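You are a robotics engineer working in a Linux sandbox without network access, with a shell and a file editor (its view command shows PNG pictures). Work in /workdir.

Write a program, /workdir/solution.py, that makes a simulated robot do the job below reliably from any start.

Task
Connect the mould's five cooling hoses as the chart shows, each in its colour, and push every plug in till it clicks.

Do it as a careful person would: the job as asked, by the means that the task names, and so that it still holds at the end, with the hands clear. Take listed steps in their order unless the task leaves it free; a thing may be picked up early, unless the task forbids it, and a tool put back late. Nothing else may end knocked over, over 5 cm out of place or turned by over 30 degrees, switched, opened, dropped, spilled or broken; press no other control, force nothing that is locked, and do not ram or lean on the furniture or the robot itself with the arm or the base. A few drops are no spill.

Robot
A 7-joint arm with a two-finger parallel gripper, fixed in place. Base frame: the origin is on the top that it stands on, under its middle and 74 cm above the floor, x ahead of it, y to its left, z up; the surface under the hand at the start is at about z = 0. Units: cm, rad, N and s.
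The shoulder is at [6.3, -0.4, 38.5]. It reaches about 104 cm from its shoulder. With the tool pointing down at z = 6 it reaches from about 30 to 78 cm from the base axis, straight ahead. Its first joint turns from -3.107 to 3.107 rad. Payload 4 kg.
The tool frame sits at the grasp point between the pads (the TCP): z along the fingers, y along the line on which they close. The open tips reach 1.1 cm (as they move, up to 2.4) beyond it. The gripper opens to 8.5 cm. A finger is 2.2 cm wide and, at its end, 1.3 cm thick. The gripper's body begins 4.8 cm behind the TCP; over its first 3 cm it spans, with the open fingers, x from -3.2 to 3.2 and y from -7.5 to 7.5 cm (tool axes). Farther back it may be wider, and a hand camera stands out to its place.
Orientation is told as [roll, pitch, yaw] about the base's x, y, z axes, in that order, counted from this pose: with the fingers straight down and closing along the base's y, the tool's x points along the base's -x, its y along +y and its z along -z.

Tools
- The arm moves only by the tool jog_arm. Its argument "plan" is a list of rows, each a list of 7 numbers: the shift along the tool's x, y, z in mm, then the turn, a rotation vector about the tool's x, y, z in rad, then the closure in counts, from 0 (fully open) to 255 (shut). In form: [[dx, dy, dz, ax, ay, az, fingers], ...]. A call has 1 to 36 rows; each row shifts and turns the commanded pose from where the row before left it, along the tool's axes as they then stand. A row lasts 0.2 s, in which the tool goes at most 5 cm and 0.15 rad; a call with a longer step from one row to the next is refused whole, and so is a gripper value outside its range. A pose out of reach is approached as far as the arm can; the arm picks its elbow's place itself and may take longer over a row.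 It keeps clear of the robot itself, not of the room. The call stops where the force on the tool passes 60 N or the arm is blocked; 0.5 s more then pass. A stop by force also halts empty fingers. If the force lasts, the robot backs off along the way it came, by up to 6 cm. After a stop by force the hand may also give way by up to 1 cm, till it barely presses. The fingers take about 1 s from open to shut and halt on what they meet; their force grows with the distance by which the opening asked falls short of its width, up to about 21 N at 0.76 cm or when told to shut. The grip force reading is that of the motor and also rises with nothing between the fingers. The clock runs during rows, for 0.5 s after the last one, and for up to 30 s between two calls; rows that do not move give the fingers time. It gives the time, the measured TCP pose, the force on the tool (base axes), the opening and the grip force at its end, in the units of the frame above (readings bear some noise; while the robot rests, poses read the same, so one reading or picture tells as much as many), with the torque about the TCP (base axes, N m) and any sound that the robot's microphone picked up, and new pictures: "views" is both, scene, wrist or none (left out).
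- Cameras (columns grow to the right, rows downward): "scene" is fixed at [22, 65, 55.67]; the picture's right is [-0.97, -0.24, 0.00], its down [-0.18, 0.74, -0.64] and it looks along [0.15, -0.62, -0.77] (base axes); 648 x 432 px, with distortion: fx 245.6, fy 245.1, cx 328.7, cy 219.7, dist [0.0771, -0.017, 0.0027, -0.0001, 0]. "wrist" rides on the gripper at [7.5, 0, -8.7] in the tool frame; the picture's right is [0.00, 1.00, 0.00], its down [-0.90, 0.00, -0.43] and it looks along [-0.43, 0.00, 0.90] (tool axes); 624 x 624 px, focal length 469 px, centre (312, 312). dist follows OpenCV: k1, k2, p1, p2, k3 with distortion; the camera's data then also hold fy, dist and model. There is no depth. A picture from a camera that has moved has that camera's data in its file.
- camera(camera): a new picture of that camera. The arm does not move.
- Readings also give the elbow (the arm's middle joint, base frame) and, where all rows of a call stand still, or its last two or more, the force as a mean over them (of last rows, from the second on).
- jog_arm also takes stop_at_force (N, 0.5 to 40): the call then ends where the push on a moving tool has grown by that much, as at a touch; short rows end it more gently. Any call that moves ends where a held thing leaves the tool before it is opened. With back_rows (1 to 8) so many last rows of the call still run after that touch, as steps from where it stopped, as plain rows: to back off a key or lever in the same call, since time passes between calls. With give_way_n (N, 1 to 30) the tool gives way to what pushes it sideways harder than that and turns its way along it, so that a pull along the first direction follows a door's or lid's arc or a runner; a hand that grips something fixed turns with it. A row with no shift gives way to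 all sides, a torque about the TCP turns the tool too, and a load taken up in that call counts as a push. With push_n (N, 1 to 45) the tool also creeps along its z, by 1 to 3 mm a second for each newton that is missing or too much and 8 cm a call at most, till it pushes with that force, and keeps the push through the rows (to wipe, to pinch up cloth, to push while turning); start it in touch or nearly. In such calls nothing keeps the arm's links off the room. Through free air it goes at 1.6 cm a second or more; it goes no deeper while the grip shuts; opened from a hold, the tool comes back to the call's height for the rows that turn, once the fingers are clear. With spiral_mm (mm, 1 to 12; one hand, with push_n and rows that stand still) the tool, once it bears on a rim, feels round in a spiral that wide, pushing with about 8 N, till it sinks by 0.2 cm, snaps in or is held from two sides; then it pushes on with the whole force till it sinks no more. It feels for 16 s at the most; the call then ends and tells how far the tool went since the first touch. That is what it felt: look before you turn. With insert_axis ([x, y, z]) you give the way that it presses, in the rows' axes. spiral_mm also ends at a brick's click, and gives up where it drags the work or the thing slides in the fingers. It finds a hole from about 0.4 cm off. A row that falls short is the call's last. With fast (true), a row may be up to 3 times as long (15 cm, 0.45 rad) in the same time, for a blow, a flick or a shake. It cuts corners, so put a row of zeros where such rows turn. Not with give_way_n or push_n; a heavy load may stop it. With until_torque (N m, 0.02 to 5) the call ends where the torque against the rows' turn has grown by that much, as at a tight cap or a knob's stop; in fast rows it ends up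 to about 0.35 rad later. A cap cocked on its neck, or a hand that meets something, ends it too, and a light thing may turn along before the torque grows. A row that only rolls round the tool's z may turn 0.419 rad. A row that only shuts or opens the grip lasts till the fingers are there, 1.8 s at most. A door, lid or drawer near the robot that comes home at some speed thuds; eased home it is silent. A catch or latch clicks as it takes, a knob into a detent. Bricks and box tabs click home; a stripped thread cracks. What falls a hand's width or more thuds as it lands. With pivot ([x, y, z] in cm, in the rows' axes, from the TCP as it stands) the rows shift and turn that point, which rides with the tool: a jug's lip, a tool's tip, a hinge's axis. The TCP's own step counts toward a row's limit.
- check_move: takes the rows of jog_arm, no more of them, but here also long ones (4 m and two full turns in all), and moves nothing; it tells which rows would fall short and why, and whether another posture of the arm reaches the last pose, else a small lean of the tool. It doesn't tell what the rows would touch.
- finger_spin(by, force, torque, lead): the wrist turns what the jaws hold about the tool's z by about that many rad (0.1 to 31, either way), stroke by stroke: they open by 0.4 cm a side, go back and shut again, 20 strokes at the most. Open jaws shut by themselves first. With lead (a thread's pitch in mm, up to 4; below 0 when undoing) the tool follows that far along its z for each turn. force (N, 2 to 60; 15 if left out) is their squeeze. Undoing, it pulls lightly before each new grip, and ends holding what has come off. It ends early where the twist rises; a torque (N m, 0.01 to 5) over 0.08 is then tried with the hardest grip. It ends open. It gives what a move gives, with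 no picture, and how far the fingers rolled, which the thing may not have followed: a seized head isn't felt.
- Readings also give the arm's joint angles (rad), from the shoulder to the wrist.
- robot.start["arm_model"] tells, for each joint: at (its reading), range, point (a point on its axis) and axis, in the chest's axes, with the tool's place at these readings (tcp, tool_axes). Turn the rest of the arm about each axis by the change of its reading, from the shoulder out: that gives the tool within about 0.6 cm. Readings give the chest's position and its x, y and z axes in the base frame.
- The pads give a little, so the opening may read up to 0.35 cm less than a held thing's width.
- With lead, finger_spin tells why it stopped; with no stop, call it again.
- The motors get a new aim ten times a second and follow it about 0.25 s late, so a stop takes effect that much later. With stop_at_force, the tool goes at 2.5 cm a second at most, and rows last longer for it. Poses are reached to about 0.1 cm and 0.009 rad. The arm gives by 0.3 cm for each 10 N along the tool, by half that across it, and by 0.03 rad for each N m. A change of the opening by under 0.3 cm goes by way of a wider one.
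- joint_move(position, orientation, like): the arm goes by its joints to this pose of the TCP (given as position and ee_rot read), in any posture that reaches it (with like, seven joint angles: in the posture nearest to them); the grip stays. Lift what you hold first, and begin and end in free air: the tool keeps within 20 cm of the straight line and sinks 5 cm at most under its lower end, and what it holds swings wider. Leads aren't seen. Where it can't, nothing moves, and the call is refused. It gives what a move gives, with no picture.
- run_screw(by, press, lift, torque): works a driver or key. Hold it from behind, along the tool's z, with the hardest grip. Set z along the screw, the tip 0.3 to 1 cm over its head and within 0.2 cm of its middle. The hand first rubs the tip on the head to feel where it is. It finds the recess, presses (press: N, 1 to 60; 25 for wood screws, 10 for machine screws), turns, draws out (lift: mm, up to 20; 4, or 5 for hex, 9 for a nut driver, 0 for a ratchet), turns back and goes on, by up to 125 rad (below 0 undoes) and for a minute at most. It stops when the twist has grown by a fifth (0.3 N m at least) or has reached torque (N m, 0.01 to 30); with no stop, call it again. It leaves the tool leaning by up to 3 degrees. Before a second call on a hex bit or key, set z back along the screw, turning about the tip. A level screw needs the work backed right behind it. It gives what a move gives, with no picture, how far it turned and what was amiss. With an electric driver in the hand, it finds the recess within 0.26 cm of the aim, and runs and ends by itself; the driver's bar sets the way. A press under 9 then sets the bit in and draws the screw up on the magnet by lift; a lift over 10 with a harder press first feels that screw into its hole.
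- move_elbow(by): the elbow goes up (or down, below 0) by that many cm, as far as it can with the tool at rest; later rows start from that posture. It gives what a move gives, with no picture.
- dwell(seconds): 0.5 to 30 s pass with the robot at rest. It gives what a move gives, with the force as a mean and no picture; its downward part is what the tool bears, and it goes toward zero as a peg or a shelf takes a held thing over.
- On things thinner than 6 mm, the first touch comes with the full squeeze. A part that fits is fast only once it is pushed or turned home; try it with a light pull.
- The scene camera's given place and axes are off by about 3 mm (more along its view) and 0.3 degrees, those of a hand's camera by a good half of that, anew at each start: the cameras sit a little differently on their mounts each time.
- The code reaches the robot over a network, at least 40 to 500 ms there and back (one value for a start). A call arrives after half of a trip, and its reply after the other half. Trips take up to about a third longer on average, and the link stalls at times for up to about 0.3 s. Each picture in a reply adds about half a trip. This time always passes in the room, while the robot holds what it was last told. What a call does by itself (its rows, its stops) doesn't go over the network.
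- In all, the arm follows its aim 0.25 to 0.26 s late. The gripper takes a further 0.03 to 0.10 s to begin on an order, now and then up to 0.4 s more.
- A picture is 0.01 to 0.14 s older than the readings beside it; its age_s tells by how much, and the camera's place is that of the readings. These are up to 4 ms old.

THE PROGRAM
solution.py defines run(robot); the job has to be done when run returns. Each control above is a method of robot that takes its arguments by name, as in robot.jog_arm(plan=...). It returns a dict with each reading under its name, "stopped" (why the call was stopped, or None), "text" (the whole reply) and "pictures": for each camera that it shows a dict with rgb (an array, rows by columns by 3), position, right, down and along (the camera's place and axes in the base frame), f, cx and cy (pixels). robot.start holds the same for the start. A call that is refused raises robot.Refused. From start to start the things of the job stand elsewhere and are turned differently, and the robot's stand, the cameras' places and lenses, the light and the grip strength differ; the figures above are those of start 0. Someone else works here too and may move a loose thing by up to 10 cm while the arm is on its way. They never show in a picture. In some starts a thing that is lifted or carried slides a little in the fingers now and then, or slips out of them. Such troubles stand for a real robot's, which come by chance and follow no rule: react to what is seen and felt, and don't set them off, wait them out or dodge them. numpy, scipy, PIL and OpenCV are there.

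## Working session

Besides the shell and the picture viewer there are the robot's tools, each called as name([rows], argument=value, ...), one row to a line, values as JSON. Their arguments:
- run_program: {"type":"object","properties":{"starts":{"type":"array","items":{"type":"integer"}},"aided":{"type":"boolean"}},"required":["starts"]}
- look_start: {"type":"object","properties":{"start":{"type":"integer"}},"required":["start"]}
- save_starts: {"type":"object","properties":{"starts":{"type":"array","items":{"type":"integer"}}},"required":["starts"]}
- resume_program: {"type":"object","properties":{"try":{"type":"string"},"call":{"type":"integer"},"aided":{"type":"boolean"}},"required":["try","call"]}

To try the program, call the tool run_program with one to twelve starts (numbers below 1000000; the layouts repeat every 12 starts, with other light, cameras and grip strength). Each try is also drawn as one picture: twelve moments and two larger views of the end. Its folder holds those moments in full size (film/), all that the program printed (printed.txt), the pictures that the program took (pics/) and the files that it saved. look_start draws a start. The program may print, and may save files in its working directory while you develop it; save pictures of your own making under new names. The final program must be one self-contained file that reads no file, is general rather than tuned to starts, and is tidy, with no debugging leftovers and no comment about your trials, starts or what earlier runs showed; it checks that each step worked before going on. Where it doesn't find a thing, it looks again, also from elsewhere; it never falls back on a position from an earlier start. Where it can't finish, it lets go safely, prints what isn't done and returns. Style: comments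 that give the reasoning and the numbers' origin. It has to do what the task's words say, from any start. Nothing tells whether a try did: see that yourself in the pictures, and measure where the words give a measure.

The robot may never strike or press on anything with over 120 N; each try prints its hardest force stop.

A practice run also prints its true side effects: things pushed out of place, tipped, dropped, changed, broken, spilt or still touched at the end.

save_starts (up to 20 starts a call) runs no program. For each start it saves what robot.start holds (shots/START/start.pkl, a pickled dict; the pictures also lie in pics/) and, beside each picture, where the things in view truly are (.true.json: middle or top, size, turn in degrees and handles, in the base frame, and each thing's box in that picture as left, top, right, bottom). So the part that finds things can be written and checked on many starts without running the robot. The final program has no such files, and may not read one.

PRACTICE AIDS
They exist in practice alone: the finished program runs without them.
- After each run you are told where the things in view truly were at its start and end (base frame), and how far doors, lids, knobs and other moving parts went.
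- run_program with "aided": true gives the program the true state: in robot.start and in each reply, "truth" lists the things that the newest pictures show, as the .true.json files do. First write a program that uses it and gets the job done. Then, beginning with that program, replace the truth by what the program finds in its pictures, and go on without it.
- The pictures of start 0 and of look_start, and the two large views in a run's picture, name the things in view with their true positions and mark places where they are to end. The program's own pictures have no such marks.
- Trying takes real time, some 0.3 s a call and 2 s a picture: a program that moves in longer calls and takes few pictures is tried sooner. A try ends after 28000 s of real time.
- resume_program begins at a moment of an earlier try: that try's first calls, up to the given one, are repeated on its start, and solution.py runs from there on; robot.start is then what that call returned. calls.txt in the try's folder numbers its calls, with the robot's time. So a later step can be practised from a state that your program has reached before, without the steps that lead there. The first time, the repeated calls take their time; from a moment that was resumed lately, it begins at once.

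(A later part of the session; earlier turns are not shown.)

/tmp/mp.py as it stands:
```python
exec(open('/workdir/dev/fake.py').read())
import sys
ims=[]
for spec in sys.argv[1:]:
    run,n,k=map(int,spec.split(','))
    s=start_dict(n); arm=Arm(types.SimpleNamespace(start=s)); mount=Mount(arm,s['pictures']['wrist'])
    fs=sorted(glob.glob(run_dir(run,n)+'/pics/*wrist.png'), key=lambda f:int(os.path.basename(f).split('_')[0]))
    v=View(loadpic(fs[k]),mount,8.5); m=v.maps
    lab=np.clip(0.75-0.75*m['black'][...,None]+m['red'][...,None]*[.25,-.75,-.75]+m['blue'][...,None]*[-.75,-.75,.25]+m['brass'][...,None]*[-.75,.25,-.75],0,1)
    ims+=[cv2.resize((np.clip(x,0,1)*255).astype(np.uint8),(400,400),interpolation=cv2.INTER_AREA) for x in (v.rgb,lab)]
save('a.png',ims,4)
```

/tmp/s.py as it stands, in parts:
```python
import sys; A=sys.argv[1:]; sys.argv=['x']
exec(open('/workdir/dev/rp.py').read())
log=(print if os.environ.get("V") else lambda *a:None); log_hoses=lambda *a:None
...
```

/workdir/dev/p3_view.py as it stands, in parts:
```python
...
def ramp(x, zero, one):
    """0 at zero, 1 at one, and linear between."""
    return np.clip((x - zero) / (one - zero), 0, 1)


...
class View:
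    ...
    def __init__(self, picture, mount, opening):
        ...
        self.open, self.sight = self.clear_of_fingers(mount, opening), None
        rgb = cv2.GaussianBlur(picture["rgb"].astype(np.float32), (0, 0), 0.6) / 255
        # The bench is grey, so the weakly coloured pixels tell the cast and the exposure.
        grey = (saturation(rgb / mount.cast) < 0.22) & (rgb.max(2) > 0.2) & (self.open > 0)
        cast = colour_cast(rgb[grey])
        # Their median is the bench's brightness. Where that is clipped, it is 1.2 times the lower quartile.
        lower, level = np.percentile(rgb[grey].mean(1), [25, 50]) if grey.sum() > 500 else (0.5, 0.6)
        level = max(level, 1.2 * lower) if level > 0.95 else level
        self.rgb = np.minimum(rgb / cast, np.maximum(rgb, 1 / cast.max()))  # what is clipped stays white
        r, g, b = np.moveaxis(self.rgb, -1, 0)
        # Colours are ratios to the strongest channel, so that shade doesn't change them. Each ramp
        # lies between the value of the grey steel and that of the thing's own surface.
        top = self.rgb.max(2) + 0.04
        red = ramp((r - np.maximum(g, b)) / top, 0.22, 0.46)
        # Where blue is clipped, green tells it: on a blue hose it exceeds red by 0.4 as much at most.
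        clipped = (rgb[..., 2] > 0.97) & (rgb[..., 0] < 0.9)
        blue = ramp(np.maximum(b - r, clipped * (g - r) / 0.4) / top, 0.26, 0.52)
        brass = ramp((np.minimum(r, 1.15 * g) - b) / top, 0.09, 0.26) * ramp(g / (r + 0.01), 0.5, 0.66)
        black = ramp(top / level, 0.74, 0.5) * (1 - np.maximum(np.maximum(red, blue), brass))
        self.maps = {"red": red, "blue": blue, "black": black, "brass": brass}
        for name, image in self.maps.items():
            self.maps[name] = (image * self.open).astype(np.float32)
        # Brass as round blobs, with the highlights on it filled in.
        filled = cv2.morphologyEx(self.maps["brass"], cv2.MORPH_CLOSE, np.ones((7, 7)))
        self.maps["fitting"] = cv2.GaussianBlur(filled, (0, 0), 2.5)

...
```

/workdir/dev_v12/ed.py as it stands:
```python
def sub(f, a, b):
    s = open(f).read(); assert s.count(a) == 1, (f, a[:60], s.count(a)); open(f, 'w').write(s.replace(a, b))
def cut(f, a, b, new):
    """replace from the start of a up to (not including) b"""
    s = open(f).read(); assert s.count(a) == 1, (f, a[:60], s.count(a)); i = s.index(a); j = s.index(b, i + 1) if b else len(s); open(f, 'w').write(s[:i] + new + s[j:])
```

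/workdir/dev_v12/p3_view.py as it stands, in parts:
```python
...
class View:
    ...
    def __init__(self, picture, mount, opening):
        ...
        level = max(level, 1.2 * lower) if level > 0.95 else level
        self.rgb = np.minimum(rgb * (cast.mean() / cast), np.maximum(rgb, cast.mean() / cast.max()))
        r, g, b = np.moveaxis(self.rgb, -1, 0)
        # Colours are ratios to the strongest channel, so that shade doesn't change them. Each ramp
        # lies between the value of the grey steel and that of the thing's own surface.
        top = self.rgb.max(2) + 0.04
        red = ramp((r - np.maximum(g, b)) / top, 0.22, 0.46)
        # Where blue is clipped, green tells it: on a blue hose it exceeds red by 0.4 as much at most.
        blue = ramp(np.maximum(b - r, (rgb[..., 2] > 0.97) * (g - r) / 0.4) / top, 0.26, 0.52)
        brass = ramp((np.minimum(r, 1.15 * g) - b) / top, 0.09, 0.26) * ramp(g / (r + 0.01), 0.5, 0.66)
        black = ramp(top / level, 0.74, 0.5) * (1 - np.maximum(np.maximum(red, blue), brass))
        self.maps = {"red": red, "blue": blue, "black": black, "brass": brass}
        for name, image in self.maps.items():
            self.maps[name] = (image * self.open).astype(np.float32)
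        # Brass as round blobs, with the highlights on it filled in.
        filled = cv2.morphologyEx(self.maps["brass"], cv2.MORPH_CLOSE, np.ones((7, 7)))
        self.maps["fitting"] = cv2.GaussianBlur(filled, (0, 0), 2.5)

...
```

View /workdir/v/a.png

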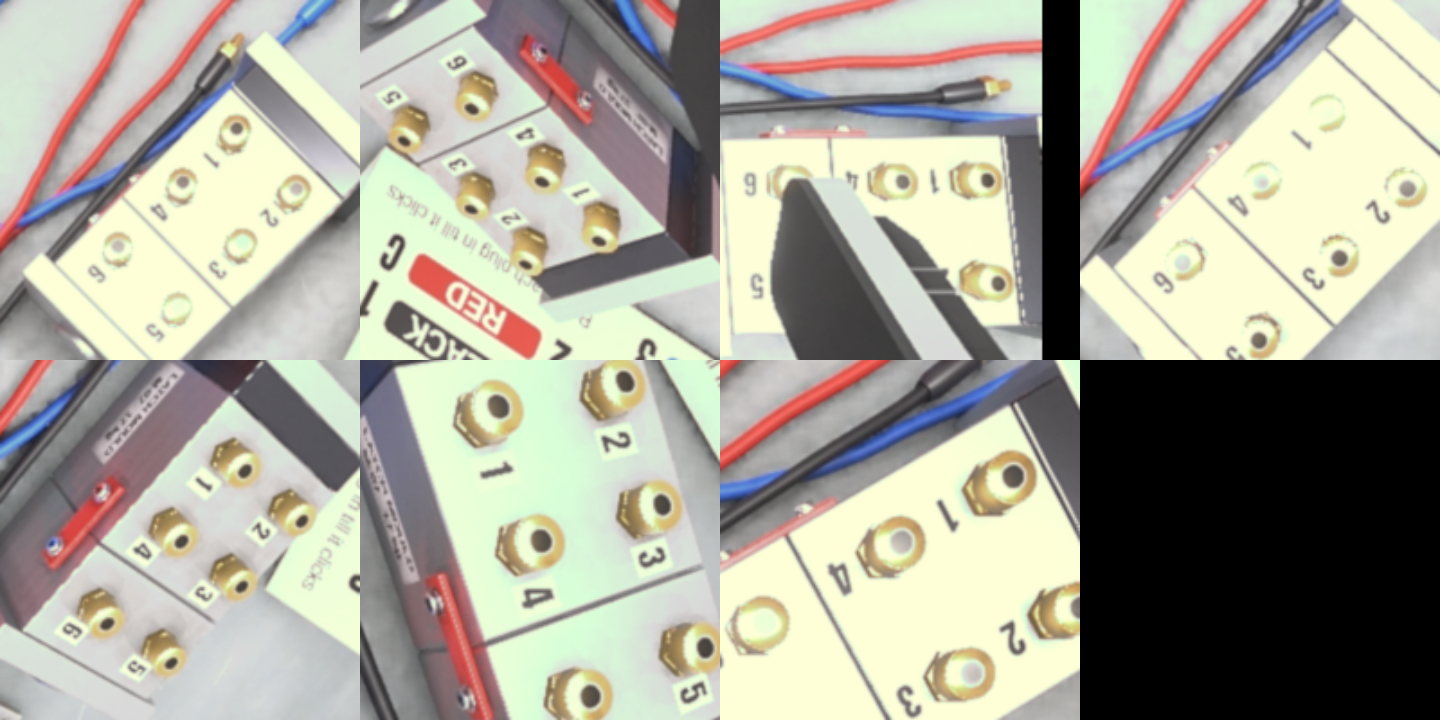

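```bash
cd /workdir; cat > /tmp/e.py <<'EOF'
from ed import *
sub('p3_view.py', """        self.rgb = np.minimum(rgb / cast, np.maximum(rgb, 1 / cast.max()))  # what is clipped stays white
""", """        # A clipped channel is taken to be as strong as any, so that white stays white.
        self.rgb = rgb / cast
        self.rgb += ramp(rgb, 0.92, 0.98) * (self.rgb.max(2, keepdims=True) - self.rgb)
""")
sub('p3_view.py', """        clipped = (rgb[..., 2] > 0.97) & (rgb[..., 0] < 0.9)
        blue = ramp(np.maximum(b - r, clipped * (g - r) / 0.4) / top, 0.26, 0.52)
""", """        blue = ramp(np.maximum(b - r, (rgb[..., 2] > 0.97) * (g - r) / 0.4) / top, 0.26, 0.52)
""")
EOF
(cd dev; PYTHONPATH=. python3 /tmp/e.py); ls -d runs/*_start{49,142,133,65,125,123,54,77}; sed 's#/workdir/dev/#/workdir/dev_v12/#' /tmp/s.py > /tmp/s_old.py
export OMP_NUM_THREADS=1; L="35,49,none 47,142,none 49,133,none 36,65,none 45,125,none 45,123,none 35,54,none 38,77,none"; (python3 /tmp/s.py 55,192,none $L 55,200,none,warm,cold,coldbright,warmbright > /tmp/s1.txt 2>&1 & (python3 /tmp/s_old.py $L;  python3 /tmp/s.py 55,197,none,warm,cold,coldbright,warmbright,grain) > /tmp/s2.txt 2>&1; wait); cat /tmp/s1.txt; echo OLD; cat /tmp/s2.txt; python3 /tmp/mp.py 55,192,-5 35,49,3 47,142,3 49,133,3
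```

```text
runs/035_start49
runs/035_start54
runs/036_start65
runs/038_start77
runs/045_start123
runs/045_start125
runs/047_start133
runs/047_start142
runs/049_start133
192 none sock 0.00 plug 0.00 red0.17/0.78 red0.39/0.00 blu0.27/0.36 blu0.18/0.73 bla0.28/0.56
49 none sock 0.00 plug 0.00 red0.16/0.82 red0.19/0.76 blu0.22/0.74 blu0.25/0.73 bla0.30/0.61
142 none sock 0.00 plug 0.00 red0.38/0.00 red0.16/0.83 blu0.17/0.87 blu0.20/0.71 bla0.25/0.71
133 none sock 0.00 plug 0.00 red0.17/0.84 red0.18/0.72 blu0.28/0.67 blu0.30/0.58 bla0.22/0.68
65 none sock 0.00 plug 0.00 red0.15/0.84 red0.18/0.85 blu0.17/0.84 blu0.24/0.82 bla0.26/0.64
125 none sock 0.00 plug 0.00 red0.17/0.88 red0.14/0.85 blu0.16/0.82 blu0.24/0.81 bla0.25/0.66
123 none sock 0.00 plug 0.00 red0.15/0.84 red0.24/0.62 blu0.26/0.84 blu0.18/0.76 bla0.24/0.71
54 none sock 0.00 plug 0.00 red0.17/0.86 red0.18/0.75 blu0.22/0.79 blu0.19/0.75 bla0.24/0.62
77 none sock 0.00 plug 0.00 red0.17/0.88 red0.13/0.86 blu0.23/0.88 blu0.18/0.82 bla0.22/0.75
200 none sock 0.00 plug 0.00 red0.13/0.90 red0.20/0.61 blu0.15/0.86 blu0.17/0.85 bla0.22/0.67
200 warm sock 0.01 plug 0.03 red0.14/0.89 red0.21/0.58 blu0.18/0.80 blu0.13/0.84 bla0.24/0.66
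200 cold sock 0.00 plug 0.06 red0.15/0.90 red0.20/0.61 blu0.16/0.86 blu0.17/0.83 bla0.23/0.67
200 coldbright sock 0.00 plug 0.14 red0.13/0.90 red0.20/0.61 blu0.13/0.87 blu0.17/0.84 bla0.24/0.67
200 warmbright sock 0.01 plug 0.05 red0.15/0.87 red0.23/0.56 blu0.17/0.78 blu0.14/0.83 bla0.26/0.65
OLD
49 none sock 0.00 plug 0.00 red0.16/0.82 red0.18/0.77 blu0.25/0.72 blu0.27/0.71 bla0.31/0.61
142 none sock 0.00 plug 0.00 red0.17/0.81 blu0.16/0.86 blu0.23/0.71 bla0.24/0.69
133 none sock 0.00 plug 0.00 red0.18/0.83 red0.19/0.71 blu0.31/0.58 blu0.30/0.67 bla0.25/0.68
65 none sock 0.00 plug 0.00 red0.18/0.85 red0.13/0.84 blu0.24/0.81 blu0.17/0.84 bla0.26/0.63
125 none sock 0.00 plug 0.00 red0.17/0.88 red0.15/0.85 blu0.15/0.82 blu0.25/0.81 bla0.24/0.66
123 none sock 0.00 plug 0.00 red0.15/0.84 red0.24/0.62 blu0.25/0.84 blu0.18/0.76 bla0.24/0.71
54 none sock 0.00 plug 0.00 red0.17/0.86 red0.18/0.75 blu0.21/0.79 blu0.20/0.75 bla0.25/0.62
77 none sock 0.00 plug 0.00 red0.12/0.86 red0.16/0.88 blu0.22/0.87 blu0.20/0.80 bla0.22/0.75
197 none sock 0.00 plug 0.00 red0.18/0.89 red0.13/0.86 blu0.22/0.89 blu0.16/0.85 bla0.24/0.71
197 warm sock 0.01 plug 0.02 red0.14/0.84 red0.19/0.86 blu0.16/0.82 blu0.23/0.86 bla0.25/0.69
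197 cold sock 0.00 plug 0.04 red0.16/0.90 red0.13/0.86 blu0.23/0.89 blu0.15/0.86 bla0.23/0.72
197 coldbright sock 0.00 plug 0.02 red0.16/0.90 red0.13/0.86 blu0.23/0.89 blu0.15/0.87 bla0.24/0.72
197 warmbright sock 0.01 plug 0.06 red0.19/0.83 red0.16/0.79 blu0.23/0.83 blu0.15/0.81 bla0.25/0.67
197 grain sock 0.00 plug 0.02 red0.16/0.87 red0.14/0.85 blu0.23/0.88 blu0.18/0.85 bla0.24/0.68
```

View /workdir/v/a.png

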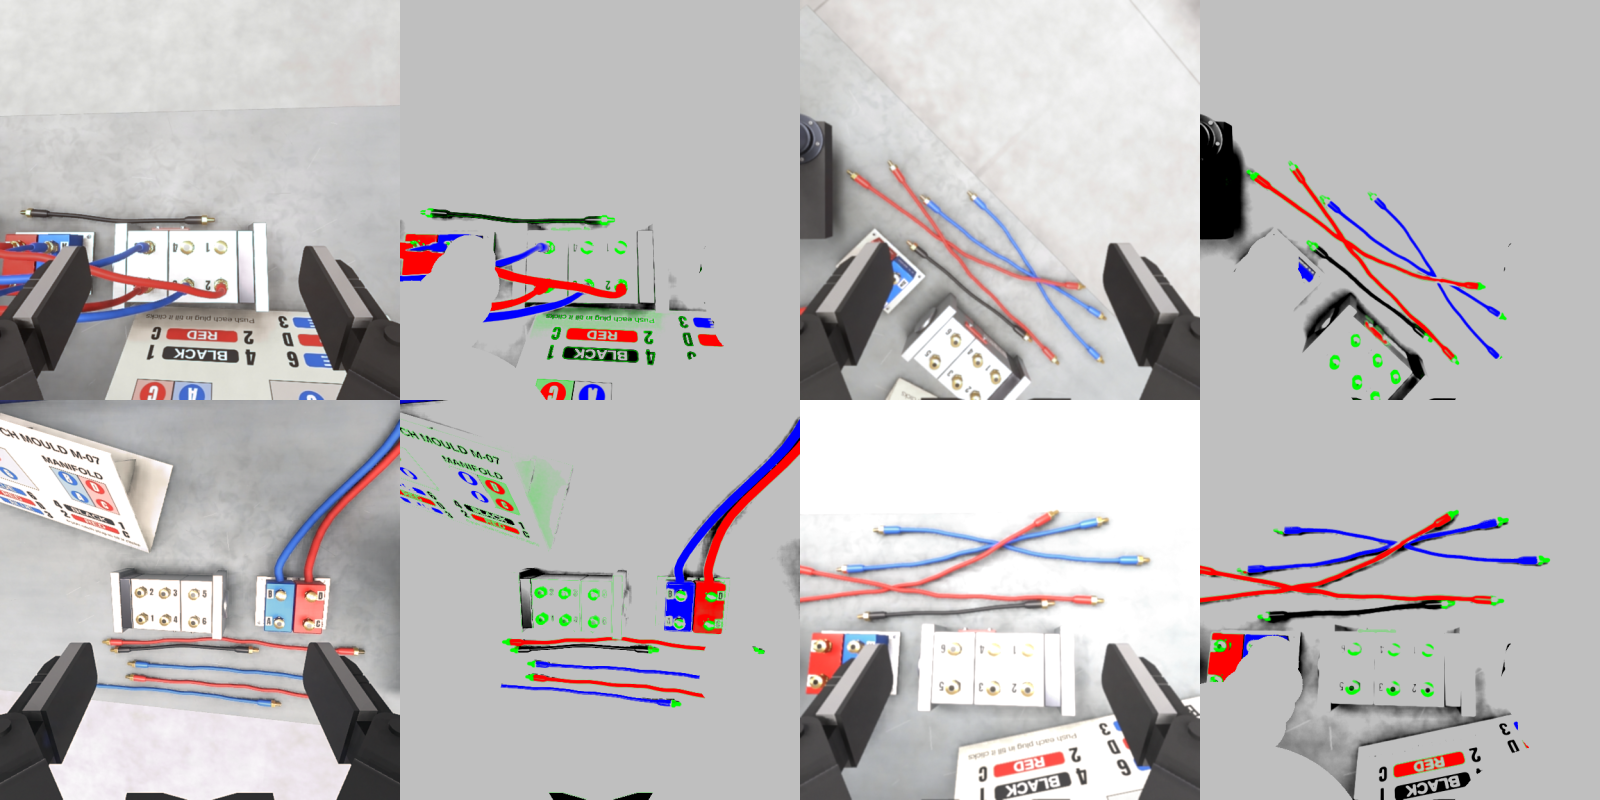

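```bash
cd /workdir; awk '$2>900' runs/055_start195/calls.txt | awk '{printf "%s:%.0f%s ", $1,$2,substr($4,1,3)}' | sed 's/joi/m/g; s/jog/j/g; s/cam/C/g'
```

```text
381:900m 382:902j 383:920j 384:923j 385:925j 386:926j 387:936j 388:939m 389:941j 390:941C 391:944m 392:946m 393:947m 394:948C 395:951m 396:953m 397:954C 398:956m 399:958m 400:960m 401:960C 402:966j 403:969m 404:972m 405:975m 406:975C 407:977m 408:977C 409:980j 410:983j 411:984j 412:986j 413:990j 414:994m 415:999m 416:999C 417:1001j 418:1002j 419:1004j 420:1008j 421:1012j 422:1014j 423:1017j 424:1018j 425:1020j 426:1024j 427:1035j 428:1038m 429:1040j 430:1040C 431:1043m 432:1044C 433:1047m 434:1048m 435:1049C 436:1052m 437:1054m 438:1054C 439:1059j 440:1061m 441:1064m 442:1066m 443:1067C 444:1069m 445:1071m 446:1072C 447:1074j 448:1077j 449:1078j 450:1080j 451:1084j 452:1087m 453:1089m 454:1092m 455:1096m 456:1096C 457:1098j 458:1100j 459:1101j 460:1104j 461:1110j 462:1117j 463:1118j 464:1122j 465:1132j 466:1135m 467:1137j 468:1137C 469:1140m 470:1141C 471:1144m 472:1145m 473:1146C 474:1148m 475:1150m 476:1151C 477:1165j 478:1167m 479:1170m 480:1171m 481:1173j 482:1176j 483:1177j 484:1179j 485:1180j 486:1181j 487:1182j 488:1187j 489:1196j 490:1200m 491:1201j 492:1202C 493:1205m 494:1207m 495:1207C 496:1210m 497:1212m 498:1212C 499:1215m 500:1215C 501:1218m 502:1219C 503:1222m 504:1223m 505:1223C 506:1227m 507:1229m 508:1230C 509:1237m 510:1241m 511:1241C 512:1247m 513:1251m 514:1251C 515:1268j 516:1272m 517:1274j 518:1277j 519:1278j 520:1280j 521:1281j 522:1282j 523:1284j 524:1288j 525:1290m 526:1291j 527:1292C 528:1295m 529:1295C 530:1298m 531:1300m 532:1300C 533:1303m 534:1305m 535:1305C 536:1308m 537:1310m 538:1311C 539:1313m 540:1315m 541:1315C 542:1318m 543:1320m 544:1320C 545:1326j 546:1329m 547:1332m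 548:1334m 549:1337m 550:1339m 551:1340m 552:1341C 553:1343m 554:1345m 555:1345C 556:1348j 557:1351j 558:1352j 559:1353j 560:1358j 561:1359j 562:1360m 563:1361j 564:1362m 565:1364j 566:1364m 567:1366j 568:1367m 569:1368j 570:1369m 571:1371j 572:1372m 573:1373j 574:1374m 575:1375j 576:1376m 577:1376C 578:1379j 579:1380j 580:1381j 581:1385j 582:1390j 583:1392j 584:1396j 585:1397j 586:1399j 587:1404j 588:1413j 589:1417m 590:1418j 591:1419C 592:1421m 593:1423m 594:1425m 595:1427m 596:1429m 597:1431m 598:1434m 599:1436m 600:1437m 601:1437C 602:1441m 603:1442m 604:1443C 605:1452m 606:1452C 607:1456j 608:1458m 609:1460m 610:1461m 611:1463j 612:1466j 613:1467j 614:1471j 615:1472j 616:1473j 617:1478j 618:1488j 619:1491m 620:1492m 621:1494j 622:1494C 623:1496m 624:1499m 625:1500m 626:1500C 627:1504m 628:1506m 629:1506C 630:1509m 631:1511m 632:1512m 633:1513C 634:1518j 635:1520m 636:1522m 637:1525m 638:1526m 639:1529j 640:1532j 641:1533j 642:1534j 643:1537j 644:1538j 645:1539m 646:1540j 647:1541m 648:1542j 649:1544m 650:1545j 651:1546m 652:1547j 653:1548m 654:1549j 655:1550m 656:1552j 657:1553m 658:1554j 659:1555m 660:1557j 661:1559j 662:1560j 663:1570j 664:1573m 665:1575m 666:1577m 667:1578j 668:1579C 669:1582m 670:1582C 671:1585m 672:1587m 673:1587C 674:1590m 675:1592m 676:1592C 677:1598j 678:1601m 679:1604m 680:1604C 681:1607m 682:1607C 683:1610j 684:1612j 685:1614j 686:1615j 687:1620j 688:1622m 689:1624m 690:1626m 691:1629dwe 692:1632m 693:1632C 694:1634j 695:1636j 696:1637j 697:1641j 698:1646j 699:1648j 700:1652j 701:1653j 702:1655j 703:1660j 704:1669j 705:1672m 706:1674m 707:1676j 708:1676C 709:1680m 710:1680C 711:1683m 712:1685m 713:1685C 714:1688m 715:1690m 716:1690C 717:1695j 718:1697m 719:1699m 720:1699C 721:1702m 722:1704m 723:1704C 724:1707j 725:1710j 726:1711j 727:1712j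 728:1717j 729:1719m 730:1719C 731:1721j 732:1723j 733:1724j 734:1728j 735:1732j 736:1734j 737:1738j 738:1740j 739:1741j 740:1746j 741:1756j 742:1759m 743:1760j 744:1761C 745:1764m 746:1764C 747:1767m 748:1769m 749:1769C 750:1772m 751:1774m 752:1774C 
```

View /workdir/runs/055_start195/film.png

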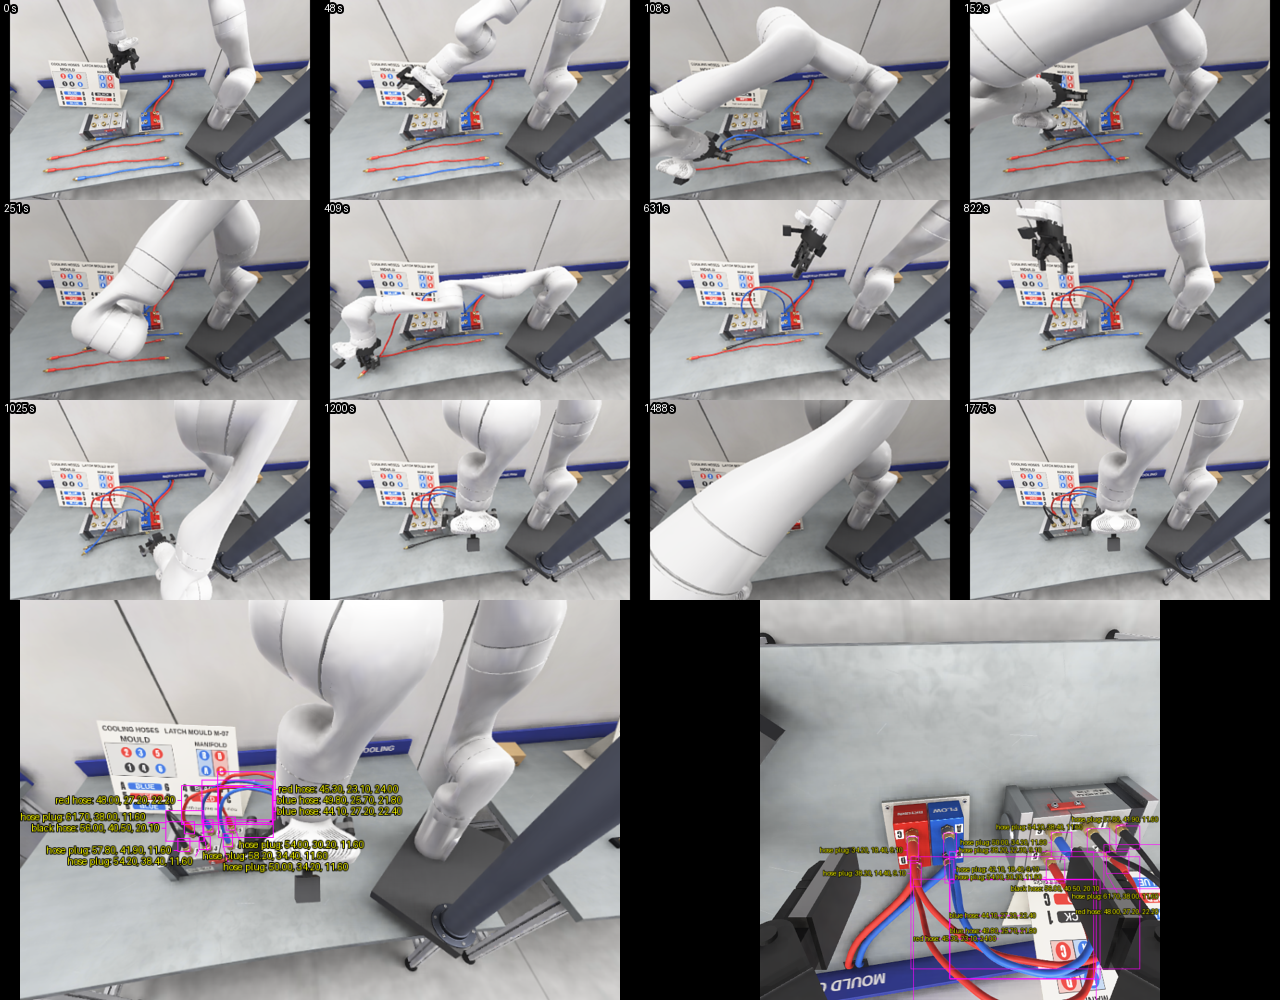

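```bash
cd /workdir; ls; wc -l dev/p*.py solution.py
```

```text
__pycache__
dev
dev_v1
dev_v10
dev_v11
dev_v12
dev_v2
dev_v3
dev_v4
dev_v5
dev_v6
dev_v7
dev_v8
dev_v9
final_v1.py
final_v2.py
final_v3.py
final_v4.py
final_v5.py
final_v6.py
pics
runs
shots
solution.py
start0
v
   125 dev/p1_geom.py
   396 dev/p2_arm.py
   247 dev/p3_view.py
   419 dev/p4_plug.py
    75 dev/p5_hold.py
   212 dev/p6_station.py
   427 dev/p7_plan.py
   324 dev/p8_job.py
  2179 solution.py
  4404 total
```

```bash
cd /workdir; cp -r dev dev_v13; python3 dev/strip.py /workdir/solution.py; cp solution.py final_v7.py; diff final_v6.py final_v7.py; python3 -c "import solution"
```

```text
2193 lines
537a538,548
> def saturation(rgb):
>     return 1 - rgb.min(-1) / (rgb.max(-1) + 1e-3)
> 
> 
> def colour_cast(pixels):
>     """The gains that the light and the camera give to grey pixels. Clipped ones don't tell."""
>     pixels = pixels[(pixels.max(1) > 0.2) & (pixels.max(1) < 0.95)]
>     middle = np.median(pixels, axis=0) if len(pixels) > 500 else np.ones(3, np.float32)
>     return middle / middle.mean()
> 
> 
551,554c562,563
<         top = rgb.max(2)
<         grey = (top - rgb.min(2) < 0.22 * top) & (top > 0.2) & (self.open > 0)
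<         unclipped = rgb[grey & (top < 0.95)]
<         cast = np.median(unclipped, axis=0) if len(unclipped) > 500 else np.full(3, 0.6, np.float32)
---
>         grey = (saturation(rgb / mount.cast) < 0.22) & (rgb.max(2) > 0.2) & (self.open > 0)
>         cast = colour_cast(rgb[grey])
558c567,569
<         self.rgb = np.minimum(rgb * (cast.mean() / cast), np.maximum(rgb, cast.mean() / cast.max()))
---
>         # A clipped channel is taken to be as strong as any, so that white stays white.
>         self.rgb = rgb / cast
>         self.rgb += ramp(rgb, 0.92, 0.98) * (self.rgb.max(2, keepdims=True) - self.rgb)
627c638
<     """Where the camera sits on the tool, and the error of that: a shift and a turn."""
---
>     """Where the camera sits on the tool, the error of that (a shift and a turn), and its rough colour cast."""
633a645,647
>         # Most of the first picture is grey, which a strong cast saturates to 0.3; a hose has over 0.5.
>         rgb = picture["rgb"].astype(np.float32) / 255
>         self.cast = colour_cast(rgb[saturation(rgb) < 0.5])
```

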